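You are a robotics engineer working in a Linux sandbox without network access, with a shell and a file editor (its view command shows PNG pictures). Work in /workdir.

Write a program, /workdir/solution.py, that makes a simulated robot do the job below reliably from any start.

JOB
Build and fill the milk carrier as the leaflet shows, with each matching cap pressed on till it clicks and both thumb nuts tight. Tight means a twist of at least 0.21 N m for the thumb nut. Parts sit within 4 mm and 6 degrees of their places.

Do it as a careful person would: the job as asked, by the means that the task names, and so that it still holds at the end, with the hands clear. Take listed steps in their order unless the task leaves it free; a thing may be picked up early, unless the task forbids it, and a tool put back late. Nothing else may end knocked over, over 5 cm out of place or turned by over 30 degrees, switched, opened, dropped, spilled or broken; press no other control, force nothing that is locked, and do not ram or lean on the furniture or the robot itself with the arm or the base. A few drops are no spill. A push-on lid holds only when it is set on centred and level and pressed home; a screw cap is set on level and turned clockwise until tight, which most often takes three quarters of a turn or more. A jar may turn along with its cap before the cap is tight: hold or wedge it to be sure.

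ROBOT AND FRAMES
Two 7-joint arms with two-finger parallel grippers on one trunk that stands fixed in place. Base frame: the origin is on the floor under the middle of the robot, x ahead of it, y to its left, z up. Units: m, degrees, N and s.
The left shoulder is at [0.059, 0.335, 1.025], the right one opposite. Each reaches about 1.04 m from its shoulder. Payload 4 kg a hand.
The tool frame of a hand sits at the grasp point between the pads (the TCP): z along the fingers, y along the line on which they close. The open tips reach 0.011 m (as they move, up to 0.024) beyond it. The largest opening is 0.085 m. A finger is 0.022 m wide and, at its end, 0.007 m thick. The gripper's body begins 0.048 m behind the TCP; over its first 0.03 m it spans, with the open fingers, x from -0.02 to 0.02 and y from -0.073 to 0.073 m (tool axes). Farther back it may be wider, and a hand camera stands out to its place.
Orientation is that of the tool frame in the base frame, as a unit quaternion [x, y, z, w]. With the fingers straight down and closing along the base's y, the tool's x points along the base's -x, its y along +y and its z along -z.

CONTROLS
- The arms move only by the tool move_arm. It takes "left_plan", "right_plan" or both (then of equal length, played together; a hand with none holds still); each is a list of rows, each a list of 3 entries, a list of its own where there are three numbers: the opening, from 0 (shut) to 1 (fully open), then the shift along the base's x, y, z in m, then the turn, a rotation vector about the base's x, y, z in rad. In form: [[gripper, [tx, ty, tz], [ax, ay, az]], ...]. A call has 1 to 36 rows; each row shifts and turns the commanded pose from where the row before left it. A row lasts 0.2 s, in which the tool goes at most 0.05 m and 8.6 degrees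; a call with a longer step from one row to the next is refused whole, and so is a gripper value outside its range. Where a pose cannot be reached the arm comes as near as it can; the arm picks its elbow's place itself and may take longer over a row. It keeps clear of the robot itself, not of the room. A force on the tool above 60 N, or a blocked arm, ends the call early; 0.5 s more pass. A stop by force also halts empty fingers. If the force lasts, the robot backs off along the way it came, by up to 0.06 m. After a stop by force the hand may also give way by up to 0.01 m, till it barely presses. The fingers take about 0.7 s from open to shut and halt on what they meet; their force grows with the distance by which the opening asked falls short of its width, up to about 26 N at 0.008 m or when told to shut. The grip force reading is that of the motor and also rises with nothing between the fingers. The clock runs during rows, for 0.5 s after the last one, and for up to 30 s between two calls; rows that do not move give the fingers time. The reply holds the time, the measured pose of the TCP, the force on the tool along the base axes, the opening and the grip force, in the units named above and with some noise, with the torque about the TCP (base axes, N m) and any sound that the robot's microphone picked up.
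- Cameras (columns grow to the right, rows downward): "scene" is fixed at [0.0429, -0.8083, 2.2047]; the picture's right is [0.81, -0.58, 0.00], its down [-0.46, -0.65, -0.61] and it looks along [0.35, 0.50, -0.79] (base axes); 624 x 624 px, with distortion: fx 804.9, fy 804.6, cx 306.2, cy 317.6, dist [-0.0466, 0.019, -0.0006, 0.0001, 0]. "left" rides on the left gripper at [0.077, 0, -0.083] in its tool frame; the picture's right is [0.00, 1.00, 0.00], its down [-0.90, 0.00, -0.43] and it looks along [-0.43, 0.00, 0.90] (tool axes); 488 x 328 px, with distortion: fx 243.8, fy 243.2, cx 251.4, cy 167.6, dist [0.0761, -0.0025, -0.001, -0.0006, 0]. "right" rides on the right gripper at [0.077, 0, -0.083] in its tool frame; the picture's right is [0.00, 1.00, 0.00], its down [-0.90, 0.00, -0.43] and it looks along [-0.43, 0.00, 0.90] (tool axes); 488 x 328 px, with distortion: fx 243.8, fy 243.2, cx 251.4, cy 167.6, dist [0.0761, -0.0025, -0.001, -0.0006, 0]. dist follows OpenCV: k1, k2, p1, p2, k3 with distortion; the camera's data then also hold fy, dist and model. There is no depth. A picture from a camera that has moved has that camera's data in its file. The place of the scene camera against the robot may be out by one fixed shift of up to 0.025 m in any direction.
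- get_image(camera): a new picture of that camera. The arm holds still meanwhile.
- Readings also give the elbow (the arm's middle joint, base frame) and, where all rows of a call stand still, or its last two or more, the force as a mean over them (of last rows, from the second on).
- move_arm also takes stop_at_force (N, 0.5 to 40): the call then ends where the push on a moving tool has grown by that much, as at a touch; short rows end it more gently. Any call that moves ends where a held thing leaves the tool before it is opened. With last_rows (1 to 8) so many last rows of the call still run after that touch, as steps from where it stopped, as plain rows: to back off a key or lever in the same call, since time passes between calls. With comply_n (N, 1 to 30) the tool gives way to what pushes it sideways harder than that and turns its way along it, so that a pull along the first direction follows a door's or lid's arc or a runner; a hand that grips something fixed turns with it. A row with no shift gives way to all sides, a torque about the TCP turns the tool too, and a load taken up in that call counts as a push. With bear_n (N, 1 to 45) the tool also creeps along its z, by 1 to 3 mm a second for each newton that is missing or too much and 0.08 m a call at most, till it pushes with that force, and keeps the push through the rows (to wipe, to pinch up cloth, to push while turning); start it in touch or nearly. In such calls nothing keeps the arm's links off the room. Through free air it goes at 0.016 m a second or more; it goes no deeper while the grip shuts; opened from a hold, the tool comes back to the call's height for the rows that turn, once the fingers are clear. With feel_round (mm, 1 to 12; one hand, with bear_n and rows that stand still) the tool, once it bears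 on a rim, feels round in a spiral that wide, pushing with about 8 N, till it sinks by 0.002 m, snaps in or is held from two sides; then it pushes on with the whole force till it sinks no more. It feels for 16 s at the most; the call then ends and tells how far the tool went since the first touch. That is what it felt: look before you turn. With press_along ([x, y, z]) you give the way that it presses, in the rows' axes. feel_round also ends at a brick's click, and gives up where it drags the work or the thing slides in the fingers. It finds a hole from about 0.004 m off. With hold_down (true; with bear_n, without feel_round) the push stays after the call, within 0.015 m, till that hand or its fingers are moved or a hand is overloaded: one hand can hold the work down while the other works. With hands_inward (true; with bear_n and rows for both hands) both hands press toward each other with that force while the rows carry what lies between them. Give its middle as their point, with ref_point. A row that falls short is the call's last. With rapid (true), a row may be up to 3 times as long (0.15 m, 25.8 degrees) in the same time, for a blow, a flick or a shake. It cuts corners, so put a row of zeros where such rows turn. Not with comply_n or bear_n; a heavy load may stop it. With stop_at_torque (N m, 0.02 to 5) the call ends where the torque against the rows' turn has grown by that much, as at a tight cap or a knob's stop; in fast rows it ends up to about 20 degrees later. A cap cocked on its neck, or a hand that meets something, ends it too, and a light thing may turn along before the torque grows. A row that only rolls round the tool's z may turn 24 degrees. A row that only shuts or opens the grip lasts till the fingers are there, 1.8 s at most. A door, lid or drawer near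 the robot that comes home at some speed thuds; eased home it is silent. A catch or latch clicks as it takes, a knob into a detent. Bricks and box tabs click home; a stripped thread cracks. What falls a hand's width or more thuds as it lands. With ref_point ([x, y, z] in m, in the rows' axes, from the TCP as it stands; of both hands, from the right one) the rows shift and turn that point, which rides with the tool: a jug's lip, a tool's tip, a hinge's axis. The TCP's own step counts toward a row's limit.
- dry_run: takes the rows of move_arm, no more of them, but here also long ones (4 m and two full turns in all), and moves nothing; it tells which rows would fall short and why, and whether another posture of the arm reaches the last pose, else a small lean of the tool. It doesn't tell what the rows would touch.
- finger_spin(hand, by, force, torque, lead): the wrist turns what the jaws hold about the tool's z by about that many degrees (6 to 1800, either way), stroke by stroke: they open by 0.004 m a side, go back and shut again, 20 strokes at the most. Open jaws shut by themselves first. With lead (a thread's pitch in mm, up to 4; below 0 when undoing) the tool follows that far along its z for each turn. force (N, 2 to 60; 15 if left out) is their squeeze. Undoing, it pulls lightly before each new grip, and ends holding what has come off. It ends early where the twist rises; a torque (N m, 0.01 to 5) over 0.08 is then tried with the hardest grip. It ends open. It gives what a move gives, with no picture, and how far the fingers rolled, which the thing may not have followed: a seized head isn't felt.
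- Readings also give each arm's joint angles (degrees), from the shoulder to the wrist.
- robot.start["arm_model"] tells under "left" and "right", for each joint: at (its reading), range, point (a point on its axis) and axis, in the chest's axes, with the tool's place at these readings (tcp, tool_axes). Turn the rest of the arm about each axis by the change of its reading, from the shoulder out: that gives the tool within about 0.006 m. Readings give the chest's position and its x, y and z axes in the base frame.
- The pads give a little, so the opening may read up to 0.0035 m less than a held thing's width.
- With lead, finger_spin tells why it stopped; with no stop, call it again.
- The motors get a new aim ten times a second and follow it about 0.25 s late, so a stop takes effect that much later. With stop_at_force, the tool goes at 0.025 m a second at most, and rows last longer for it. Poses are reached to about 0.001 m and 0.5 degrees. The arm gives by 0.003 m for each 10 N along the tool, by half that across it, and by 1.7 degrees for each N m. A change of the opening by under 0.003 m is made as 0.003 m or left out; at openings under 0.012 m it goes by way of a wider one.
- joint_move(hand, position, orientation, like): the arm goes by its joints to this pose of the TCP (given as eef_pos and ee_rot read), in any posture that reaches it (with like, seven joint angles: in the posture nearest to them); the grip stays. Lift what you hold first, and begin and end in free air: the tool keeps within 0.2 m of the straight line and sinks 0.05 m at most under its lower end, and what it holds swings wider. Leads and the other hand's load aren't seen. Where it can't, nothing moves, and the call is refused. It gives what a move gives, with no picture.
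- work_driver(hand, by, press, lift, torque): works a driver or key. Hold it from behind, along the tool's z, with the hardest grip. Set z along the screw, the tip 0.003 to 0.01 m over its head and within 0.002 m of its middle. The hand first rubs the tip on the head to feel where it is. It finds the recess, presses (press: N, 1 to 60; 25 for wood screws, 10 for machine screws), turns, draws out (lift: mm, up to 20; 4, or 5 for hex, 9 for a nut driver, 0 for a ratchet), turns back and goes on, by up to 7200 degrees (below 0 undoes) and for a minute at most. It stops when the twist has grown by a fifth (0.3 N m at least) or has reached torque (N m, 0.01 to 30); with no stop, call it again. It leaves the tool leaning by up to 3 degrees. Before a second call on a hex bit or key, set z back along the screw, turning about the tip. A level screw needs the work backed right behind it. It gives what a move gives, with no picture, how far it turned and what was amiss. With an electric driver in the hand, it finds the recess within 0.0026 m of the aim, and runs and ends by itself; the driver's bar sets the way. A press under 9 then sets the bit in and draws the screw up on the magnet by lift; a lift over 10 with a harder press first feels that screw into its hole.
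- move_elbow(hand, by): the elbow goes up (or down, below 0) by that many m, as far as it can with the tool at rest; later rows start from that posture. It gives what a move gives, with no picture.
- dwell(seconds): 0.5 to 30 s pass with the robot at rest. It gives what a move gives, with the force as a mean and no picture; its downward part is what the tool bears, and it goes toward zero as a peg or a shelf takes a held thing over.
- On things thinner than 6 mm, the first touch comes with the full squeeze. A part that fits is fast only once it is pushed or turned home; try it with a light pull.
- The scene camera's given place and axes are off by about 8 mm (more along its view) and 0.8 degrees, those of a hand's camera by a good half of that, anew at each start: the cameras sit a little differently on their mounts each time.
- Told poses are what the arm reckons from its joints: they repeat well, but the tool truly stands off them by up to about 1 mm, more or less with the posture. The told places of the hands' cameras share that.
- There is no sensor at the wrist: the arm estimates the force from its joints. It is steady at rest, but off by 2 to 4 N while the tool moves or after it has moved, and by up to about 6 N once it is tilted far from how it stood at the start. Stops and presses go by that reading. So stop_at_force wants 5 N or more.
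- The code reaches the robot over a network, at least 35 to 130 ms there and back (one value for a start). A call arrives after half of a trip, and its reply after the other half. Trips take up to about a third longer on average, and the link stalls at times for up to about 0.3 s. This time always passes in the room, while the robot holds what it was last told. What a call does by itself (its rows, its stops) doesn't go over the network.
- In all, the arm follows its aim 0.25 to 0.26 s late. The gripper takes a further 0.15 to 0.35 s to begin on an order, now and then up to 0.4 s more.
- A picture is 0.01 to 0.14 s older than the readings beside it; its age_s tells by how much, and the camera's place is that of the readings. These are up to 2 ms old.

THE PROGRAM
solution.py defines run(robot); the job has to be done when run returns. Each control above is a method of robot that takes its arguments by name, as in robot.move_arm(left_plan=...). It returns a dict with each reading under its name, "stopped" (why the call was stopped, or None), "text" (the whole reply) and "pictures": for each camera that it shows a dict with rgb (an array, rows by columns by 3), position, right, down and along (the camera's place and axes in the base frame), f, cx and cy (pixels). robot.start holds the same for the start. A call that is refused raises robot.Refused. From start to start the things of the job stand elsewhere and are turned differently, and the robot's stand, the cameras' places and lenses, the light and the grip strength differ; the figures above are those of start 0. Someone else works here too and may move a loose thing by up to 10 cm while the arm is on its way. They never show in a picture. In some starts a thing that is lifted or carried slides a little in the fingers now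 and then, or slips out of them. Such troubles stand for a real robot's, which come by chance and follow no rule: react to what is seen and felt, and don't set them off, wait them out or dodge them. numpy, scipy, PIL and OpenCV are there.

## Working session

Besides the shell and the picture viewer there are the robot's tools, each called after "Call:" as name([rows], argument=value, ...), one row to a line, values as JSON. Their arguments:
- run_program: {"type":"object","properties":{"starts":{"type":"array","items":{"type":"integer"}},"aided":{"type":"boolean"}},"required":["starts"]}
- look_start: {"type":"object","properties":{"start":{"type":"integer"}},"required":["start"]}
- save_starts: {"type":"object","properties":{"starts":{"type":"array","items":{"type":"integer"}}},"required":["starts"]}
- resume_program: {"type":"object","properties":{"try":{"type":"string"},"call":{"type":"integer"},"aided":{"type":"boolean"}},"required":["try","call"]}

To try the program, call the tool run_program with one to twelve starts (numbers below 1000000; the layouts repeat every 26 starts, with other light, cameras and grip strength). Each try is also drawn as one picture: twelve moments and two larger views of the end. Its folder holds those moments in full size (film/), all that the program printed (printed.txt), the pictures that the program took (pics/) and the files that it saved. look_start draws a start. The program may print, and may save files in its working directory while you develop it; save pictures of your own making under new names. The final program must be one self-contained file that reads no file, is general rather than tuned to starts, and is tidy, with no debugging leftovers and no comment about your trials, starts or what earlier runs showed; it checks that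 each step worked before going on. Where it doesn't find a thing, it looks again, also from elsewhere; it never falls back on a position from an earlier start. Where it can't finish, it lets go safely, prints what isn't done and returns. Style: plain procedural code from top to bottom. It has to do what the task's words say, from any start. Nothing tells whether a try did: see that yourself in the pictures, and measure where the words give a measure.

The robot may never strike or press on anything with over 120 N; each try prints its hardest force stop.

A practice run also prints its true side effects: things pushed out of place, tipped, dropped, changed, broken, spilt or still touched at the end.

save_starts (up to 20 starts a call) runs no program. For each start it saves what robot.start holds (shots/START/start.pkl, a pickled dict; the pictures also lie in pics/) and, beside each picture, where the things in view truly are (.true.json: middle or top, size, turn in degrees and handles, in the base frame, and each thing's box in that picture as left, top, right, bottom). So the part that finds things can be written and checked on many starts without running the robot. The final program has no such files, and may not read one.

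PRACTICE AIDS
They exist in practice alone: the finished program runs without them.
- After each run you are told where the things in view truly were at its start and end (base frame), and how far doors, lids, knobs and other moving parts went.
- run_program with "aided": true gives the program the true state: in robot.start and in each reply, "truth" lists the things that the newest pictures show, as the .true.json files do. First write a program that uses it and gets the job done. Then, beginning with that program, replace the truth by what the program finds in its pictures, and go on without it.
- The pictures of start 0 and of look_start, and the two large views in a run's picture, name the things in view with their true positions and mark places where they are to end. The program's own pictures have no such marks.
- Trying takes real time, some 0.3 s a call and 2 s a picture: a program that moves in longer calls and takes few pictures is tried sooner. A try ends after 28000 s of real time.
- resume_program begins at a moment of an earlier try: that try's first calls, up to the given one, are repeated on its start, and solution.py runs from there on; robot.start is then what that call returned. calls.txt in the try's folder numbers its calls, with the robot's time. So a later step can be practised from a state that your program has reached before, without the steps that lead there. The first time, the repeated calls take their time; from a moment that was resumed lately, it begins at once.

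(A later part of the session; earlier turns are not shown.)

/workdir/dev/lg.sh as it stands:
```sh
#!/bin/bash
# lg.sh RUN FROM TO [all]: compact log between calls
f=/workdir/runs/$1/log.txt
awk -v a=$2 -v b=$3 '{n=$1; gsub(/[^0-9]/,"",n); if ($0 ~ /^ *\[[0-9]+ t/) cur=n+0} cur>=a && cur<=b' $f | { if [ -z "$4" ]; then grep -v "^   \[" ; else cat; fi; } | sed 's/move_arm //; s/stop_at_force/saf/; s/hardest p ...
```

Call:
run_program(starts=[133,132,138,139,140,141,142,143,144,145,146,147])

```text
start 133: the program ran to its end; ended at 1410 s after 551 calls; force stops 0; side effects: none; picture: runs/036_start133/film.png
truly, at the start (base frame, m): carrier floor middle [0.718, -0.091, 0.844], turned -86.0 degrees; end board middle [0.705, 0.333, 0.835], turned -102.0 degrees; side board middle [0.687, 0.244, 0.78], turned -12.0 degrees; short divider middle [0.665, 0.14, 0.775], turned -102.0 degrees; freezer block middle [0.679, -0.439, 0.792], turned 2.0 degrees; end board middle [0.695, 0.286, 0.835], turned -102.0 degrees; side board middle [0.68, 0.211, 0.78], turned -12.0 degrees; short divider middle [0.659, 0.109, 0.775], turned -102.0 degrees; freezer block middle [0.517, -0.092, 0.792], turned -112.0 degrees; long divider middle [0.672, 0.176, 0.775], turned -12.0 degrees; handle bar middle [0.854, -0.038, 0.748], turned -97.0 degrees; plain milk bottle middle [0.627, -0.284, 0.81], turned 5.0 degrees; cacao milk bottle middle [0.77, -0.391, 0.81], turned -37.0 degrees; cacao milk bottle middle [0.582, -0.395, 0.81], turned 68.0 degrees; plain milk bottle middle [0.521, -0.486, 0.81], turned -41.0 degrees; thumb nut middle [0.582, -0.119, 0.748], turned 149.0 degrees
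truly, at the end (base frame, m): carrier floor middle [0.605, -0.07, 0.844], turned -86.0 degrees; end board middle [0.6, 0.018, 0.833], turned 94.0 degrees; side board middle [0.536, -0.073, 0.792], turned -86.0 degrees; freezer block middle [0.64, -0.067, 0.809], turned 94.0 degrees; end board middle [0.61, -0.157, 0.833], turned -86.0 degrees; side board middle [0.674, -0.065, 0.792], turned -87.0 degrees; short divider middle [0.605, -0.052, 0.787], turned -86.0 degrees; freezer block middle [0.571, -0.071, 0.809], turned -86.0 degrees; handle bar middle [0.605, -0.069, 0.924], turned -87.0 degrees; plain milk bottle middle [0.643, -0.117, 0.827], turned 68.0 degrees; cacao milk bottle middle [0.637, -0.017, 0.827], turned 42.0 degrees; cacao milk bottle middle [0.573, -0.122, 0.827], turned 164.0 degrees; plain milk bottle middle [0.568, -0.021, 0.827], turned 37.0 degrees; thumb nut middle [0.611, -0.177, 0.94], turned 153.0 degrees; thumb nut middle [0.598, 0.038, 0.94], turned 167.0 degrees; green cap middle [0.643, -0.117, 0.893], turned -18.0 degrees
FA bar 1 111
FA cap 4 386
[551] [124] 112 wall 0.12 jm 4

start 132: the program ran to its end; ended at 1412 s after 520 calls; force stops 0; side effects: none; picture: runs/036_start132/film.png
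truly, at the start (base frame, m): carrier floor middle [0.709, -0.08, 0.844], turned -89.0 degrees; end board middle [0.696, 0.335, 0.835], turned -88.0 degrees; side board middle [0.699, 0.244, 0.78], turned 2.0 degrees; short divider middle [0.703, 0.139, 0.775], turned -88.0 degrees; freezer block middle [0.574, -0.255, 0.792], turned 35.0 degrees; end board middle [0.698, 0.287, 0.835], turned -88.0 degrees; side board middle [0.701, 0.21, 0.78], turned 2.0 degrees; short divider middle [0.704, 0.107, 0.775], turned -88.0 degrees; freezer block middle [0.683, -0.357, 0.792], turned 18.0 degrees; long divider middle [0.702, 0.175, 0.775], turned 2.0 degrees; handle bar middle [0.882, -0.102, 0.748], turned -93.0 degrees; plain milk bottle middle [0.77, -0.306, 0.81], turned -171.0 degrees; cacao milk bottle middle [0.675, -0.448, 0.81], turned 50.0 degrees; cacao milk bottle middle [0.574, -0.391, 0.81], turned -102.0 degrees; plain milk bottle middle [0.559, -0.495, 0.81], turned 145.0 degrees; thumb nut middle [0.503, -0.208, 0.748], turned 30.0 degrees
truly, at the end (base frame, m): carrier floor middle [0.604, -0.066, 0.844], turned -86.0 degrees; end board middle [0.61, -0.154, 0.833], turned -86.0 degrees; side board middle [0.672, -0.061, 0.792], turned -86.0 degrees; freezer block middle [0.639, -0.063, 0.809], turned 94.0 degrees; end board middle [0.597, 0.022, 0.833], turned 94.0 degrees; side board middle [0.535, -0.071, 0.792], turned -85.0 degrees; short divider middle [0.601, -0.048, 0.787], turned -86.0 degrees; freezer block middle [0.569, -0.069, 0.809], turned 94.0 degrees; long divider middle [0.603, -0.066, 0.787], turned -86.0 degrees; handle bar middle [0.603, -0.065, 0.924], turned -86.0 degrees; plain milk bottle middle [0.564, -0.019,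 0.827], turned -106.0 degrees; cacao milk bottle middle [0.572, -0.119, 0.827], turned 159.0 degrees; cacao milk bottle middle [0.635, -0.013, 0.827], turned -8.0 degrees; plain milk bottle middle [0.642, -0.114, 0.827], turned -137.0 degrees; thumb nut middle [0.611, -0.174, 0.94], turned -26.0 degrees; thumb nut middle [0.596, 0.042, 0.94], turned -15.0 degrees
FA nut 1 42
[520] [119] 111 wall 0.13 jm 3

start 138: the program ran to its end; ended at 1243 s after 464 calls; force stops 0; side effects: none; picture: runs/036_start138/film.png
truly, at the start (base frame, m): carrier floor middle [0.405, -0.589, 0.844], turned -135.0 degrees; end board middle [0.706, -0.318, 0.835], turned -137.0 degrees; side board middle [0.639, -0.38, 0.78], turned -47.0 degrees; short divider middle [0.561, -0.451, 0.775], turned -137.0 degrees; freezer block middle [0.111, -0.663, 0.792], turned -4.0 degrees; end board middle [0.671, -0.351, 0.835], turned -137.0 degrees; side board middle [0.614, -0.403, 0.78], turned -47.0 degrees; short divider middle [0.537, -0.473, 0.775], turned -137.0 degrees; freezer block middle [0.193, -0.558, 0.792], turned 149.0 degrees; long divider middle [0.587, -0.427, 0.775], turned -47.0 degrees; handle bar middle [0.426, -0.784, 0.748], turned 44.0 degrees; plain milk bottle middle [0.072, -0.873, 0.81], turned -10.0 degrees; cacao milk bottle middle [0.038, -0.745, 0.81], turned -135.0 degrees; cacao milk bottle middle [0.27, -0.758, 0.81], turned -137.0 degrees; plain milk bottle middle [0.272, -0.932, 0.81], turned 118.0 degrees; thumb nut middle [0.358, -0.413, 0.748], turned -123.0 degrees
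truly, at the end (base frame, m): carrier floor middle [0.405, -0.589, 0.844], turned -135.0 degrees; end board middle [0.468, -0.527, 0.833], turned 45.0 degrees; side board middle [0.356, -0.54, 0.792], turned 45.0 degrees; short divider middle [0.392, -0.602, 0.787], turned -135.0 degrees; freezer block middle [0.431, -0.616, 0.809], turned 45.0 degrees; end board middle [0.343, -0.651, 0.833], turned -135.0 degrees; side board middle [0.454, -0.638, 0.792], turned 45.0 degrees; short divider middle [0.418, -0.577, 0.787], turned -135.0 degrees; freezer block middle [0.381, -0.564, 0.809], turned -135.0 degrees; long divider middle [0.405, -0.59, 0.787], turned 45.0 degrees; handle bar middle [0.404, -0.589, 0.924], turned 45.0 degrees; plain milk bottle middle [0.416, -0.528, 0.827], turned 95.0 degrees; cacao milk bottle middle [0.346, -0.6, 0.827], turned -147.0 degrees; cacao milk bottle middle [0.465, -0.578, 0.827], turned 178.0 degrees; plain milk bottle middle [0.394, -0.65, 0.827], turned -152.0 degrees; thumb nut middle [0.482, -0.513, 0.94], turned 118.0 degrees
[464] [102] 102 wall 0.19 jm 0

start 139: the program ran to its end; ended at 1424 s after 531 calls; force stops 0; side effects: none; picture: runs/036_start139/film.png
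truly, at the start (base frame, m): carrier floor middle [0.689, -0.012, 0.844], turned -77.0 degrees; end board middle [0.708, 0.43, 0.835], turned -90.0 degrees; side board middle [0.708, 0.339, 0.78], turned 0.0 degrees; short divider middle [0.708, 0.233, 0.775], turned -90.0 degrees; freezer block middle [0.527, -0.09, 0.792], turned -75.0 degrees; end board middle [0.708, 0.382, 0.835], turned -90.0 degrees; side board middle [0.708, 0.305, 0.78], turned 0.0 degrees; short divider middle [0.708, 0.201, 0.775], turned -90.0 degrees; freezer block middle [0.584, -0.264, 0.792], turned 82.0 degrees; long divider middle [0.708, 0.269, 0.775], turned 0.0 degrees; handle bar middle [0.851, 0.05, 0.748], turned -83.0 degrees; plain milk bottle middle [0.797, -0.215, 0.81], turned -93.0 degrees; cacao milk bottle middle [0.681, -0.239, 0.81], turned 47.0 degrees; cacao milk bottle middle [0.928, -0.277, 0.81], turned 41.0 degrees; plain milk bottle middle [0.572, -0.35, 0.81], turned -156.0 degrees; thumb nut middle [0.563, 0.179, 0.748], turned 105.0 degrees
truly, at the end (base frame, m): carrier floor middle [0.604, 0.029, 0.844], turned -86.0 degrees; end board middle [0.598, 0.117, 0.833], turned 93.0 degrees; side board middle [0.672, 0.033, 0.792], turned -86.0 degrees; short divider middle [0.604, 0.011, 0.787], turned -86.0 degrees; freezer block middle [0.568, 0.027, 0.809], turned -86.0 degrees; end board middle [0.609, -0.059, 0.833], turned -86.0 degrees; side board middle [0.535, 0.024, 0.792], turned -86.0 degrees; short divider middle [0.602, 0.047, 0.787], turned -86.0 degrees; freezer block middle [0.638, 0.031, 0.809], turned 93.0 degrees; long divider middle [0.603, 0.029, 0.787], turned -86.0 degrees; handle bar middle [0.603, 0.028, 0.924], turned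 -86.0 degrees; plain milk bottle middle [0.643, -0.02, 0.827], turned -28.0 degrees; cacao milk bottle middle [0.572, -0.024, 0.827], turned 125.0 degrees; cacao milk bottle middle [0.636, 0.082, 0.827], turned 119.0 degrees; plain milk bottle middle [0.566, 0.076, 0.827], turned -92.0 degrees; thumb nut middle [0.597, 0.137, 0.94], turned -111.0 degrees
[531] [120] 115 wall 0.11 jm 2

start 140: the program ran to its end; ended at 1441 s after 548 calls; force stops 0; side effects: none; picture: runs/036_start140/film.png
truly, at the start (base frame, m): carrier floor middle [0.703, -0.08, 0.844], turned -90.0 degrees; end board middle [0.724, 0.322, 0.835], turned -86.0 degrees; side board middle [0.731, 0.231, 0.78], turned 4.0 degrees; short divider middle [0.738, 0.126, 0.775], turned -86.0 degrees; freezer block middle [0.568, -0.453, 0.792], turned -65.0 degrees; end board middle [0.728, 0.274, 0.835], turned -86.0 degrees; side board middle [0.733, 0.197, 0.78], turned 4.0 degrees; short divider middle [0.741, 0.094, 0.775], turned -86.0 degrees; freezer block middle [0.814, -0.356, 0.792], turned 105.0 degrees; long divider middle [0.736, 0.162, 0.775], turned 4.0 degrees; handle bar middle [0.861, -0.109, 0.748], turned -91.0 degrees; plain milk bottle middle [0.616, -0.377, 0.81], turned -25.0 degrees; cacao milk bottle middle [0.784, -0.281, 0.81], turned 129.0 degrees; cacao milk bottle middle [0.586, -0.268, 0.81], turned -81.0 degrees; plain milk bottle middle [0.708, -0.405, 0.81], turned -80.0 degrees; thumb nut middle [0.517, 0.242, 0.748], turned 69.0 degrees
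truly, at the end (base frame, m): carrier floor middle [0.604, -0.083, 0.844], turned -86.0 degrees; end board middle [0.61, -0.172, 0.833], turned -86.0 degrees; side board middle [0.672, -0.079, 0.792], turned -86.0 degrees; freezer block middle [0.639, -0.081, 0.809], turned -87.0 degrees; end board middle [0.598, 0.005, 0.833], turned 93.0 degrees; side board middle [0.535, -0.089, 0.792], turned -86.0 degrees; short divider middle [0.603, -0.066, 0.787], turned -86.0 degrees; freezer block middle [0.569, -0.086, 0.809], turned 93.0 degrees; handle bar middle [0.604, -0.084, 0.924], turned -86.0 degrees; plain milk bottle middle [0.566, -0.035, 0.827], turned 37.0 degrees; cacao milk bottle middle [0.636, -0.031, 0.827], turned -152.0 degrees; cacao milk bottle middle [0.572, -0.137, 0.827], turned 14.0 degrees; plain milk bottle middle [0.642, -0.132, 0.827], turned -16.0 degrees; thumb nut middle [0.597, 0.024, 0.94], turned -27.0 degrees; thumb nut middle [0.611, -0.191, 0.94], turned -143.0 degrees; green cap middle [0.642, -0.132, 0.893], turned -130.0 degrees
FA cap 3 426
DROP cap 3 437 z 25
LF cap 3 452 0.18 tilt0 z0
[548] [127] 131 wall 0.09 jm 11

start 141: the program ran to its end; ended at 493 s after 177 calls; force stops 2, the hardest at 64 N; side effects: none; picture: runs/036_start141/film.png
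truly, at the start (base frame, m): carrier floor middle [0.687, 0.031, 0.844], turned -93.0 degrees; end board middle [0.758, 0.435, 0.835], turned -96.0 degrees; side board middle [0.749, 0.345, 0.78], turned -6.0 degrees; short divider middle [0.738, 0.239, 0.775], turned -96.0 degrees; freezer block middle [0.686, -0.182, 0.792], turned 25.0 degrees; end board middle [0.753, 0.387, 0.835], turned -96.0 degrees; side board middle [0.745, 0.311, 0.78], turned -6.0 degrees; short divider middle [0.735, 0.207, 0.775], turned -96.0 degrees; freezer block middle [0.541, -0.103, 0.792], turned -167.0 degrees; long divider middle [0.742, 0.275, 0.775], turned -6.0 degrees; handle bar middle [0.84, 0.031, 0.748], turned -77.0 degrees; plain milk bottle middle [0.792, -0.214, 0.81], turned -178.0 degrees; cacao milk bottle middle [0.865, -0.336, 0.81], turned -51.0 degrees; cacao milk bottle middle [0.541, 0.008, 0.81], turned -25.0 degrees; plain milk bottle middle [0.584, -0.342, 0.81], turned -58.0 degrees; thumb nut middle [0.608, -0.269, 0.748], turned 97.0 degrees
truly, at the end (base frame, m): carrier floor middle [0.687, 0.031, 0.844], turned -93.0 degrees; end board middle [0.758, 0.435, 0.835], turned -96.0 degrees; side board middle [0.749, 0.345, 0.78], turned -6.0 degrees; short divider middle [0.738, 0.239, 0.775], turned -96.0 degrees; freezer block middle [0.686, -0.182, 0.792], turned 25.0 degrees; end board middle [0.753, 0.387, 0.835], turned -96.0 degrees; side board middle [0.745, 0.311, 0.78], turned -6.0 degrees; short divider middle [0.735, 0.207, 0.775], turned -96.0 degrees; freezer block middle [0.541, -0.103, 0.792], turned -167.0 degrees; long divider middle [0.742, 0.275, 0.775], turned -6.0 degrees; handle bar middle [0.84, 0.031, 0.748], turned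 -77.0 degrees; plain milk bottle middle [0.792, -0.214, 0.81], turned -178.0 degrees; cacao milk bottle middle [0.865, -0.336, 0.81], turned -51.0 degrees; cacao milk bottle middle [0.541, 0.008, 0.81], turned -25.0 degrees; plain milk bottle middle [0.584, -0.342, 0.81], turned -58.0 degrees; thumb nut middle [0.608, -0.269, 0.748], turned 97.0 degrees
TROUBLE 24 the left arm was held up: stopped in row 3 (left hand): the force on t
TROUBLE 98 some of the parts were not found
TROUBLE 134 some of the parts were not found
TROUBLE 175 some of the parts were not found
Not finished: some of the parts were not found. Not in place: 2 x end board, 1 x long divider, 2 x side board, 2 x short divider, 2 x block, 4 x bottle, 4 x cap, 1 x bar, 2 x nut. The thumb nuts are not known to be tight.
[177] [68] 281 wall 0.3 jm 10

start 142: the program ran to its end; ended at 1214 s after 452 calls; force stops 0; side effects: none; picture: runs/036_start142/film.png
truly, at the start (base frame, m): carrier floor middle [0.441, -0.624, 0.844], turned -135.0 degrees; end board middle [0.778, -0.339, 0.835], turned -131.0 degrees; side board middle [0.718, -0.408, 0.78], turned -41.0 degrees; short divider middle [0.648, -0.487, 0.775], turned -131.0 degrees; freezer block middle [0.234, -0.899, 0.792], turned -151.0 degrees; end board middle [0.746, -0.375, 0.835], turned -131.0 degrees; side board middle [0.695, -0.433, 0.78], turned -41.0 degrees; short divider middle [0.627, -0.512, 0.775], turned -131.0 degrees; freezer block middle [0.192, -0.628, 0.792], turned 6.0 degrees; long divider middle [0.672, -0.46, 0.775], turned -41.0 degrees; handle bar middle [0.557, -0.689, 0.748], turned -129.0 degrees; plain milk bottle middle [0.363, -0.475, 0.81], turned -80.0 degrees; cacao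 milk bottle middle [0.145, -0.732, 0.81], turned -88.0 degrees; cacao milk bottle middle [0.333, -0.808, 0.81], turned -107.0 degrees; plain milk bottle middle [0.281, -0.55, 0.81], turned 119.0 degrees; thumb nut middle [0.424, -0.433, 0.748], turned 126.0 degrees
truly, at the end (base frame, m): carrier floor middle [0.441, -0.624, 0.844], turned -135.0 degrees; end board middle [0.503, -0.562, 0.833], turned 45.0 degrees; side board middle [0.392, -0.576, 0.792], turned 45.0 degrees; short divider middle [0.454, -0.612, 0.787], turned -135.0 degrees; freezer block middle [0.466, -0.65, 0.809], turned -135.0 degrees; end board middle [0.378, -0.687, 0.833], turned -135.0 degrees; side board middle [0.489, -0.674, 0.792], turned 45.0 degrees; short divider middle [0.428, -0.637, 0.787], turned -135.0 degrees; freezer block middle [0.416, -0.599, 0.809], turned 45.0 degrees; long divider middle [0.441, -0.625, 0.787], turned 45.0 degrees; handle bar middle [0.441, -0.624, 0.924], turned 45.0 degrees; plain milk bottle middle [0.451, -0.563, 0.827], turned -35.0 degrees; cacao milk bottle middle [0.501, -0.614, 0.827], turned -118.0 degrees; cacao milk bottle middle [0.381, -0.634, 0.827], turned -153.0 degrees; plain milk bottle middle [0.431, -0.685, 0.827], turned 178.0 degrees; thumb nut middle [0.364, -0.701, 0.94], turned 96.0 degrees
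[452] [98] 99 wall 0.18 jm 4

start 143: the program ran to its end; ended at 1375 s after 551 calls; force stops 0; side effects: none; picture: runs/036_start143/film.png
truly, at the start (base frame, m): carrier floor middle [0.71, -0.079, 0.844], turned -90.0 degrees; end board middle [0.757, 0.333, 0.835], turned -99.0 degrees; side board middle [0.742, 0.243, 0.78], turned -9.0 degrees; short divider middle [0.725, 0.138, 0.775], turned -99.0 degrees; freezer block middle [0.758, -0.266, 0.792], turned -150.0 degrees; end board middle [0.749, 0.285, 0.835], turned -99.0 degrees; side board middle [0.737, 0.209, 0.78], turned -9.0 degrees; short divider middle [0.72, 0.107, 0.775], turned -99.0 degrees; freezer block middle [0.634, -0.35, 0.792], turned 71.0 degrees; long divider middle [0.731, 0.174, 0.775], turned -9.0 degrees; handle bar middle [0.866, -0.07, 0.748], turned -90.0 degrees; plain milk bottle middle [0.604, -0.478, 0.81], turned -147.0 degrees; cacao milk bottle middle [0.588, -0.273, 0.81], turned -157.0 degrees; cacao milk bottle middle [0.725, -0.4, 0.81], turned -62.0 degrees; plain milk bottle middle [0.827, -0.275, 0.81], turned 176.0 degrees; thumb nut middle [0.567, 0.18, 0.748], turned 102.0 degrees
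truly, at the end (base frame, m): carrier floor middle [0.603, -0.062, 0.844], turned -86.0 degrees; end board middle [0.598, 0.026, 0.833], turned 93.0 degrees; side board middle [0.534, -0.066, 0.792], turned -87.0 degrees; freezer block middle [0.567, -0.064, 0.809], turned -87.0 degrees; end board middle [0.608, -0.15, 0.833], turned -87.0 degrees; side board middle [0.672, -0.059, 0.792], turned -87.0 degrees; short divider middle [0.602, -0.045, 0.787], turned -87.0 degrees; freezer block middle [0.638, -0.06, 0.809], turned 93.0 degrees; handle bar middle [0.603, -0.062, 0.924], turned -87.0 degrees; plain milk bottle middle [0.564, -0.015, 0.827], turned -69.0 degrees; cacao milk bottle middle [0.637, -0.01, 0.827], turned -78.0 degrees; thumb nut middle [0.597, 0.046, 0.94], turned 5.0 degrees; red cap middle [0.637, -0.01, 0.893], turned -89.0 degrees; green cap middle [0.564, -0.015, 0.893], turned -70.0 degrees; board holder middle [0.738, 0.219, 0.749], turned -99.0 degrees
FA bar 1 108
[551] [121] 110 wall 0.11 jm 2

start 144: the program ran to its end; ended at 1357 s after 512 calls; force stops 0; side effects: none; picture: runs/036_start144/film.png
truly, at the start (base frame, m): carrier floor middle [0.693, -0.092, 0.844], turned -89.0 degrees; end board middle [0.769, 0.322, 0.835], turned -99.0 degrees; side board middle [0.756, 0.232, 0.78], turned -9.0 degrees; short divider middle [0.74, 0.127, 0.775], turned -99.0 degrees; freezer block middle [0.564, -0.258, 0.792], turned -160.0 degrees; end board middle [0.762, 0.275, 0.835], turned -99.0 degrees; side board middle [0.751, 0.199, 0.78], turned -9.0 degrees; short divider middle [0.735, 0.096, 0.775], turned -99.0 degrees; freezer block middle [0.809, -0.264, 0.792], turned 160.0 degrees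; long divider middle [0.745, 0.163, 0.775], turned -9.0 degrees; handle bar middle [0.835, -0.086, 0.748], turned -103.0 degrees; plain milk bottle middle [0.559, -0.457, 0.81], turned -96.0 degrees; cacao milk bottle middle [0.682, -0.268, 0.81], turned 74.0 degrees; cacao milk bottle middle [0.758, -0.381, 0.81], turned -103.0 degrees; plain milk bottle middle [0.846, -0.415, 0.81], turned -45.0 degrees; thumb nut middle [0.555, 0.087, 0.748], turned -87.0 degrees
truly, at the end (base frame, m): carrier floor middle [0.603, -0.071, 0.844], turned -86.0 degrees; end board middle [0.597, 0.017, 0.833], turned 94.0 degrees; side board middle [0.672, -0.067, 0.792], turned -86.0 degrees; freezer block middle [0.639, -0.069, 0.809], turned -86.0 degrees; end board middle [0.608, -0.159, 0.833], turned -86.0 degrees; side board middle [0.533, -0.076, 0.792], turned -86.0 degrees; short divider middle [0.601, -0.054, 0.787], turned -87.0 degrees; freezer block middle [0.566, -0.072, 0.809], turned 94.0 degrees; handle bar middle [0.602, -0.072, 0.924], turned -86.0 degrees; plain milk bottle middle [0.563, -0.023, 0.827], turned -17.0 degrees; cacao milk bottle middle [0.634, -0.019, 0.827], turned 167.0 degrees; thumb nut middle [0.596, 0.037, 0.94], turned -101.0 degrees; green cap middle [0.563, -0.023, 0.893], turned 90.0 degrees; red cap middle [0.634, -0.019, 0.893], turned 178.0 degrees; board holder middle [0.752, 0.208, 0.749], turned -99.0 degrees
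[512] [114] 105 wall 0.07 jm 6

start 145: the program ran to its end; ended at 1379 s after 509 calls; force stops 0; side effects: none; picture: runs/036_start145/film.png
truly, at the start (base frame, m): carrier floor middle [0.624, 0.441, 0.844], turned -45.0 degrees; end board middle [0.356, 0.735, 0.835], turned -44.0 degrees; side board middle [0.421, 0.672, 0.78], turned 46.0 degrees; short divider middle [0.497, 0.597, 0.775], turned -44.0 degrees; freezer block middle [0.578, 0.309, 0.792], turned -149.0 degrees; end board middle [0.39, 0.702, 0.835], turned -44.0 degrees; side board middle [0.445, 0.648, 0.78], turned 46.0 degrees; short divider middle [0.52, 0.575, 0.775], turned -44.0 degrees; freezer block middle [0.666, 0.151, 0.792], turned -158.0 degrees; long divider middle [0.471, 0.623, 0.775], turned 46.0 degrees; handle bar middle [0.699, 0.6, 0.748], turned -49.0 degrees; plain milk bottle middle [0.743, 0.2, 0.81], turned 163.0 degrees; cacao milk bottle middle [0.937, 0.211, 0.81], turned -48.0 degrees; cacao milk bottle middle [0.782, 0.067, 0.81], turned -141.0 degrees; plain milk bottle middle [0.874, 0.394, 0.81], turned -179.0 degrees; thumb nut middle [0.692, 0.274, 0.748], turned -35.0 degrees
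truly, at the end (base frame, m): carrier floor middle [0.624, 0.44, 0.844], turned -45.0 degrees; end board middle [0.562, 0.503, 0.833], turned 135.0 degrees; side board middle [0.673, 0.489, 0.792], turned -45.0 degrees; short divider middle [0.637, 0.428, 0.787], turned -46.0 degrees; freezer block middle [0.6, 0.415, 0.809], turned -45.0 degrees; end board middle [0.687, 0.378, 0.833], turned -45.0 degrees; side board middle [0.576, 0.392, 0.792], turned -45.0 degrees; short divider middle [0.612, 0.454, 0.787], turned -45.0 degrees; freezer block middle [0.65, 0.465, 0.809], turned -46.0 degrees; handle bar middle [0.624, 0.44, 0.924], turned -46.0 degrees; plain milk bottle middle [0.563, 0.451, 0.827], turned 132.0 degrees; cacao milk bottle middle [0.615, 0.501, 0.827], turned 71.0 degrees; cacao milk bottle middle [0.634, 0.379, 0.827], turned -140.0 degrees; plain milk bottle middle [0.684, 0.429, 0.827], turned 166.0 degrees; thumb nut middle [0.701, 0.364, 0.94], turned -35.0 degrees; thumb nut middle [0.548, 0.517, 0.94], turned 26.0 degrees
TROUBLE 22 no clear way for the left hand
TROUBLE 22 the table was not found
MISS 383
LF cap 2 404 0.21 tilt0 z0
LF cap 2 415 0.19 tilt0 z0
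[509] [122] 153 wall 0.12 jm 17

start 146: the program ran to its end; ended at 165 s after 119 calls; force stops 0; side effects: none; picture: runs/036_start146/film.png
truly, at the start (base frame, m): carrier floor middle [0.703, -0.08, 0.844], turned -90.0 degrees; end board middle [0.747, 0.322, 0.835], turned -92.0 degrees; side board middle [0.744, 0.231, 0.78], turned -2.0 degrees; short divider middle [0.74, 0.125, 0.775], turned -92.0 degrees; freezer block middle [0.544, -0.058, 0.792], turned -81.0 degrees; end board middle [0.745, 0.274, 0.835], turned -92.0 degrees; side board middle [0.742, 0.197, 0.78], turned -2.0 degrees; short divider middle [0.739, 0.093, 0.775], turned -92.0 degrees; freezer block middle [0.784, -0.379, 0.792], turned -34.0 degrees; long divider middle [0.741, 0.161, 0.775], turned -2.0 degrees; handle bar middle [0.824, -0.184, 0.748], turned 92.0 degrees; plain milk bottle middle [0.833, -0.468, 0.81], turned -127.0 degrees; cacao milk bottle middle [0.747, -0.297, 0.81], turned 73.0 degrees; cacao milk bottle middle [0.694, -0.376, 0.81], turned -177.0 degrees; plain milk bottle middle [0.554, -0.409, 0.81], turned 178.0 degrees; thumb nut middle [0.572, -0.307, 0.748], turned -45.0 degrees
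truly, at the end (base frame, m): carrier floor middle [0.703, -0.08, 0.844], turned -90.0 degrees; end board middle [0.747, 0.322, 0.835], turned -92.0 degrees; side board middle [0.744, 0.231, 0.78], turned -2.0 degrees; short divider middle [0.74, 0.125, 0.775], turned -92.0 degrees; freezer block middle [0.544, -0.058, 0.792], turned -81.0 degrees; end board middle [0.745, 0.274, 0.835], turned -92.0 degrees; side board middle [0.742, 0.197, 0.78], turned -2.0 degrees; short divider middle [0.739, 0.093, 0.775], turned -92.0 degrees; freezer block middle [0.784, -0.379, 0.792], turned -34.0 degrees; long divider middle [0.741, 0.161, 0.775], turned -2.0 degrees; handle bar middle [0.824, -0.184, 0.748], turned 92.0 degrees; plain milk bottle middle [0.833, -0.468, 0.81], turned -127.0 degrees; cacao milk bottle middle [0.747, -0.297, 0.81], turned 73.0 degrees; cacao milk bottle middle [0.694, -0.376, 0.81], turned -177.0 degrees; plain milk bottle middle [0.554, -0.409, 0.81], turned 178.0 degrees; thumb nut middle [0.572, -0.307, 0.748], turned -45.0 degrees
REF joint_move 56
REF joint_move 58
TROUBLE 64 the left arm was held up: fell short
TROUBLE 78 the left arm was held up: fell short
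TROUBLE 92 the left arm was held up: fell short
TROUBLE 116 the left arm was held up: fell short
Not finished: the left arm was held up: fell short. Not in place: 2 x end board, 1 x long divider, 2 x side board, 2 x short divider, 2 x block, 4 x bottle, 4 x cap, 1 x bar, 2 x nut. The thumb nuts are not known to be tight.
[117] [8] 12 wall 0.42 jm 59

start 147: the program ran to its end; ended at 1480 s after 572 calls; force stops 0; side effects: none; picture: runs/036_start147/film.png
truly, at the start (base frame, m): carrier floor middle [0.677, 0.066, 0.844], turned -90.0 degrees; end board middle [0.678, 0.473, 0.835], turned -87.0 degrees; side board middle [0.683, 0.383, 0.78], turned 3.0 degrees; short divider middle [0.689, 0.277, 0.775], turned -87.0 degrees; freezer block middle [0.559, -0.247, 0.792], turned 174.0 degrees; end board middle [0.681, 0.426, 0.835], turned -87.0 degrees; side board middle [0.685, 0.349, 0.78], turned 3.0 degrees; short divider middle [0.691, 0.245, 0.775], turned -87.0 degrees; freezer block middle [0.524, -0.039, 0.792], turned -15.0 degrees; long divider middle [0.687, 0.313, 0.775], turned 3.0 degrees; handle bar middle [0.809, 0.069, 0.748], turned -88.0 degrees; plain milk bottle middle [0.692, -0.32, 0.81], turned -165.0 degrees; cacao milk bottle middle [0.56, -0.124, 0.81], turned -7.0 degrees; cacao milk bottle middle [0.644, -0.227, 0.81], turned 14.0 degrees; plain milk bottle middle [0.57, -0.329, 0.81], turned 111.0 degrees; thumb nut middle [0.518, 0.081, 0.748], turned -115.0 degrees
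truly, at the end (base frame, m): carrier floor middle [0.604, 0.072, 0.844], turned -86.0 degrees; end board middle [0.597, 0.16, 0.833], turned 94.0 degrees; side board middle [0.673, 0.078, 0.792], turned -86.0 degrees; short divider middle [0.606, 0.054, 0.787], turned -85.0 degrees; freezer block middle [0.569, 0.069, 0.809], turned 95.0 degrees; end board middle [0.611, -0.016, 0.833], turned -85.0 degrees; side board middle [0.535, 0.065, 0.792], turned -85.0 degrees; short divider middle [0.603, 0.089, 0.787], turned -85.0 degrees; freezer block middle [0.64, 0.075, 0.809], turned -85.0 degrees; long divider middle [0.604, 0.071, 0.787], turned -85.0 degrees; handle bar middle [0.604, 0.071, 0.924], turned -86.0 degrees; plain milk bottle middle [0.645, 0.023, 0.827], turned -86.0 degrees; cacao milk bottle middle [0.573, 0.018, 0.827], turned -15.0 degrees; cacao milk bottle middle [0.636, 0.123, 0.827], turned 81.0 degrees; plain milk bottle middle [0.566, 0.119, 0.827], turned 178.0 degrees; thumb nut middle [0.612, -0.036, 0.94], turned -156.0 degrees
DROP side board 1 225 z 63
LF side board 1 243 0.27 tilt0 z17
[572] [129] 141 wall 0.16 jm 12
```

```bash
cd /workdir; cat /tmp/o0.txt | tail -30; dev/lg.sh 036_start141 0 30 a
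```

```text
36 L 22 end board 1 [90.0, 0.0] floor ok 23s calls 47 jm 13 wall 14 j6 33 j2 7 -j6 -108 -j7 -152 -j5 -101 -sw -63 -dev -0.6 | A:endboard1 low-3:end board 1 HOlz6 HOrz12 FF
37 L 3 long divider [-90.0, 0.0] floor ok 23s calls 39 jm 4 wall 14 j6 25 j2 14 -j6 -112 -j7 -144 -j5 -89 -sw -55 -dev -0.5 | A:longdivider low2:long divider HOrz3
38 L 10 side board 1 [90.0, 0.0] rack ok 19s calls 30 jm 0 wall 13 j6 29 j2 15 -j6 -86 -j7 -91 -j5 -59 -sw -38 | A:sideboard1 low-1:side board 1 HOrz8
39 L 17 short divider 2 [-90.0, 0.0] rack ok 15s calls 37 jm 4 wall 14 j6 52 j2 14 -j6 -112 -j7 -122 -j5 -58 -sw -64 -dev -0.5 | A:shortdivider2 low-6:short divider 2 HOrz17
40 L 24 block 2 [90.0, 0.0] None ok 13s calls 28 jm 6 wall 25 j6 32 j2 10 -j6 -90 -j7 -123 -j5 -37 -sw -57 -dev -0.6 | A:block2 HOlz11
41 L 5 bottle 3 [90.0, 0.0] None ok 21s calls 24 jm 2 wall 22 j6 24 j2 14 -j6 -87 -j7 -147 -j5 -136 -sw -66 -dev -0.6 | A:bottle3 HIGH:bottle3
42 L 12 cap 1 [180.0, 0.0] floor ok 58s calls 47 jm 0 wall 19 j6 29 j2 7 -j6 -112 -j7 -146 -j5 -133 -sw -68 | A:cap1 low-1:cap 1 HOlz21 HOrz7
43 L 19 bar 1 [90.0, 0.0] None ok 28s calls 39 jm 5 wall 13 j6 31 j2 14 -j6 -109 -j7 -95 -j5 -114 -sw -36 -dev -0.8 | A:bar1 HOlz7 HOrz6
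44 L 0 nut 1 [38.0, 0.0] None ok 11s calls 19 jm 0 wall 78 j6 22 j2 19 -j6 -90 -j7 -97 -j5 -48 -sw -50 | A:nut1
45 L 8 end board 2 [-90.0, 0.0] floor TROUBLE the end board could not be moved to a better place ['seat_part', 'g', 'set_aside'] 20s calls 21 jm 0 wall 46 j6 47 j2 17 -j6 -88 -j7 -79 -j5 -30 -sw -48 | A:endboard2 A1:bar1 A1:shortdivider1
46 L 15 long divider [90.0, 0.0] floor ok 32s calls 41 jm 4 wall 11 j6 36 j2 14 -j6 -102 -j7 -86 -j5 -117 -sw -31 -dev -0.4 | A:longdivider low2:long divider HOrz7 HOlz5
47 L 22 side board 2 [90.0, 0.0] rack ok 32s calls 46 jm 12 wall 12 j6 26 j2 11 -j6 -107 -j7 -150 -j5 -117 -sw -68 -dev -0.6 | A:sideboard2 low-1:side board 2 HOlz5 HOrz7 HIGH:sideboard2
48 L 3 short divider 1 [90.0, 0.0] rack ok 13s calls 29 jm 0 wall 14 j6 40 j2 15 -j6 -95 -j7 -67 -j5 -73 -sw -54 | A:shortdivider1 low-10:short divider 1 HOrz3 HIGH:shortdivider1
49 L 10 block 1 [0.0, 90.0] None ok 8s calls 22 jm 3 wall 64 j6 32 j2 17 -j6 -87 -j7 -168 -j5 -89 -sw -46 -dev -0.5 | A:block1
50 L 17 bottle 4 [90.0, 0.0] None ok 17s calls 23 jm 0 wall 28 j6 45 j2 14 -j6 -107 -j7 -82 -j5 -84 -sw -43 | A:bottle4 HIGH:bottle4
51 L 24 cap 1 [180.0, 0.0] None ok 33s calls 30 jm 11 wall 16 j6 20 j2 10 -j6 -88 -j7 -146 -j5 -86 -sw -55 -dev -0.6 | A:cap1 HOrz21
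52 L 5 bar 1 [90.0, 0.0] None ok 16s calls 29 jm 8 wall 22 j6 24 j2 15 -j6 -98 -j7 -112 -j5 -115 -sw -71 -dev -0.4 | A:bar1 low1:bar 1 HOrz5
53 L 12 nut 1 [38.0, 0.0] None ok 17s calls 21 jm 0 wall 52 j6 24 j2 11 -j6 -110 -j7 -40 -j5 -30 -sw -30 | A:nut1
54 L 20 end board 1 [90.0, 0.0] floor ok 19s calls 40 jm 0 wall 16 j6 33 j2 14 -j6 -112 -j7 -154 -j5 -101 -sw -49 | A:endboard1 low-1:end board 1 HOlz3 FF
55 L 1 long divider [-90.0, 0.0] floor ok 24s calls 37 jm 0 wall 21 j6 29 j2 15 -j6 -110 -j7 -146 -j5 -56 -sw -74 | A:longdivider low-0:long divider HOrz16
56 L 8 side board 2 [-90.0, 0.0] rack ok 34s calls 36 jm 11 wall 12 j6 29 j2 15 -j6 -100 -j7 -114 -j5 -117 -sw -47 -dev -0.7 | A:sideboard2 low-1:side board 2 HOlz9 HOrz3
57 L 15 short divider 2 [-90.0, 0.0] rack ok 21s calls 42 jm 4 wall 11 j6 32 j2 8 -j6 -103 -j7 -145 -j5 -86 -sw -57 -dev -0.5 | A:shortdivider2 low-3:short divider 2 HOrz18 HOlz3
58 L 22 block 1 [90.0, 0.0] None TROUBLE the block could not be moved to a better place ['seat_part', 'g', 'set_aside'] 12s calls 9 jm 0 wall 63 j6 39 j2 14 -j6 -71 -j7 -23 -j5 -22 -sw -29 | A:block1 A1:bottle2
59 L 3 bottle 3 [90.0, 0.0] None ok 20s calls 22 jm 0 wall 65 j6 24 j2 12 -j6 -105 -j7 -143 -j5 -72 -sw -46 | A:bottle3 HIGH:bottle3
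60 L 10 cap 2 [180.0, 0.0] None ok 31s calls 46 jm 3 wall 17 j6 21 j2 13 -j6 -110 -j7 -142 -j5 -86 -sw -66 -dev -0.5 | A:cap2 low3:cap 2 HOlz7 HOrz6
61 L 17 bar 1 [90.0, 0.0] None ok 18s calls 27 jm 4 wall 28 j6 24 j2 12 -j6 -98 -j7 -104 -j5 -113 -sw -57 -dev -0.6 | A:bar1 low4:bar 1 HOrz4 hit-8:bar 1
62 L 24 nut 2 [38.0, 0.0] None ok 15s calls 21 jm 0 wall 13 j6 42 j2 15 -j6 -92 -j7 -67 -j5 -23 -sw -50 | A:nut2
63 L 6 end board 2 [-90.0, 0.0] rack ok 38s calls 43 jm 0 wall 19 j6 34 j2 15 -j6 -109 -j7 -67 -j5 -69 -sw -53 | A:endboard2 A1:sideboard2 low1:end board 2 HOrz8 FF
64 L 13 long divider [-90.0, 0.0] floor ok 33s calls 41 jm 4 wall 13 j6 40 j2 15 -j6 -112 -j7 -142 -j5 -80 -sw -55 -dev -0.7 | A:longdivider low2:long divider HOrz7 HIGH:longdivider
65 L 20 side board 1 [-90.0, 0.0] rack ok 48s calls 49 jm 4 wall 11 j6 41 j2 14 -j6 -111 -j7 -153 -j5 -87 -sw -44 -dev -0.2 | A:sideboard1 A1:sideboard2 low-3:side board 1 HOrz10 hands-3 hands-1 HIGH:sideboard2
   [1 t5] left 20 {} pos[415.8,129.4,1040.1] F[-1.4,0.6,2.4] op0 j[24,15,-7,90,2,75,-1] ez1.43   
   [2 t10] right 22 {} pos[457.5,-244.8,1040.2] F[-0.3,-1.5,-0.1] op0 j[-7,16,-25,90,7,75,-6] ez1.43   
   [3 t12] left 10 {} pos[768.6,29,1081.5] F[-0.6,-0.1,2] op0 j[22,51,-3,25,2,77,0] ez1.29   
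[4 t12 p1] search floor 1 [[746,235]] 0.3s
   [5 t15] left 10 {} pos[703.2,153.7,1019.2] F[-0.8,0,2.1] op0 j[12,46,-11,44,10,81,68]   
   [7 t18] left 12 {} pos[710.9,240.8,1032.9] F[-0.7,1.1,1.4] op0 j[10,31,3,73,-3,50,3]   
   [9 t22] left 12 {} pos[728.8,326.4,1019.3] F[-0.8,-0.6,0.7] op0 j[6,46,20,44,-17,82,-64]   
[10 t22 p4] mounts [[0.8,-15.1,-6.6,-41.3,-16.8,23.2],[0,0,0,0,0,0]]
[10 t22 p4] search rack 1 [[744,279]] 3.1s
   [11 t29] left 11 {} pos[602.6,347.2,1081.3] F[-1.2,0.5,0.3] op0 j[5,14,8,90,-2,50,0]   
   [13 t30] joint_move left 0 {'hand': 'left','like': [11,14,16,90,-5,50,3]} pos[602.7,346.8,1080.9] F[-1.1,2.3,1.2] op0 j[8,14,12,90,-4,50,2]   
   [14 t31] joint_move left 0 {'hand': 'left','like': [16,14,23,90,-8,51,5]} pos[602.7,346.9,1080.9] F[-1.2,1.1,1.6] op0 j[14,14,20,90,-7,51,4]   
   [15 t32] joint_move left 0 {'hand': 'left','like': [22,14,30,91,-11,51,8]} pos[602.7,346.9,1080.8] F[-2.3,-0.3,2.8] op0 j[20,14,27,90,-10,51,6]   
   [16 t33] joint_move left 0 {'hand': 'left','like': [27,15,38,91,-14,51,10]} pos[602.7,346.8,1081] F[-0.8,1,1.4] op0 j[25,15,34,91,-13,51,9]   
   [17 t34] joint_move left 0 {'hand': 'left','like': [32,16,45,91,-17,52,13]} pos[602.8,346.8,1080.9] F[-2.2,-0.2,1.1] op0 j[30,16,42,91,-16,52,12]   
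   [18 t35] joint_move left 0 {'hand': 'left','like': [37,17,52,91,-21,53,16]} pos[602.7,346.8,1080.9] F[-1.9,-0.4,1.2] op0 j[34,17,48,91,-19,52,14]   
   [19 t38] left 7 {} pos[588.4,543.1,1080.3] F[-1.5,-2.4,1.8] op0 j[6,22,46,84,-31,60,46]  stopped in row 7 (left hand): the arm was blocked (hand on something outsid {'
   [20 t38] left 2 {} pos[587.9,541,1097] F[-1.5,-3.3,-1.6] op0 j[4,22,46,81,-32,64,45]   {'stops so far': 1}
   [21 t40] left 3 {} pos[591.6,542.3,1098.7] F[-2.9,-6.2,5] op0 j[6,21,47,83,-32,61,46]  stopped in row 3 
   [22 t41] left 2 {} pos[590.6,540.4,1115] F[-1.3,-3.6,-1.4] op0 j[4,21,47,80,-32,65,45]   {'stops so far': '2,the hardest at 64 N'}
   [23 t42] left 3 {} pos[594.5,543.4,1111.5] F[-1.9,-4.7,3.1] op0 j[6,20,47,82,-31,61,44]  stopped in row 3 
   [24 t43] left 2 {} pos[594.8,541.5,1127.1] F[-2.5,-4.7,-2.5] op0 j[4,20,46,78,-32,65,44]   {'stops so far': '3,the hardest at 64 N'}
[24 t43 p5] TROUBLE the left arm was held up: stopped in row 3 
[24 t43 p5] CHECKPOINT 24 trouble
   [25 t46] left 14 {} pos[415,129.6,1038.1] F[-1.2,0.8,0.5] op0 j[52,15,31,92,-9,75,10] ez1.43   {'stops so far': '3,the hardest at 64 N'}
   [26 t47] right 2 {} pos[457.7,-244.1,1039.8] F[-1,-1.9,-0.4] op0 j[-7,16,-25,90,7,75,-6] ez1.43   {'stops so far': '3,the hardest at 64 N'}
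   [27 t50] left 10 {} pos[768.2,29.7,1079] F[-1.7,0,1.4] op0 j[28,52,30,26,-29,79,8] ez1.28   {'stops so far': '3,the hardest at 64 N'}
[28 t50 p6] search floor 1 [[739,156]] 0.2s
   [29 t53] left 11 {} pos[687.3,79.7,1017.5] F[-1.3,-0.4,1.4] op0 j[29,49,23,39,-17,86,80]   {'stops so far': '3,the hardest at 64 N'}
```

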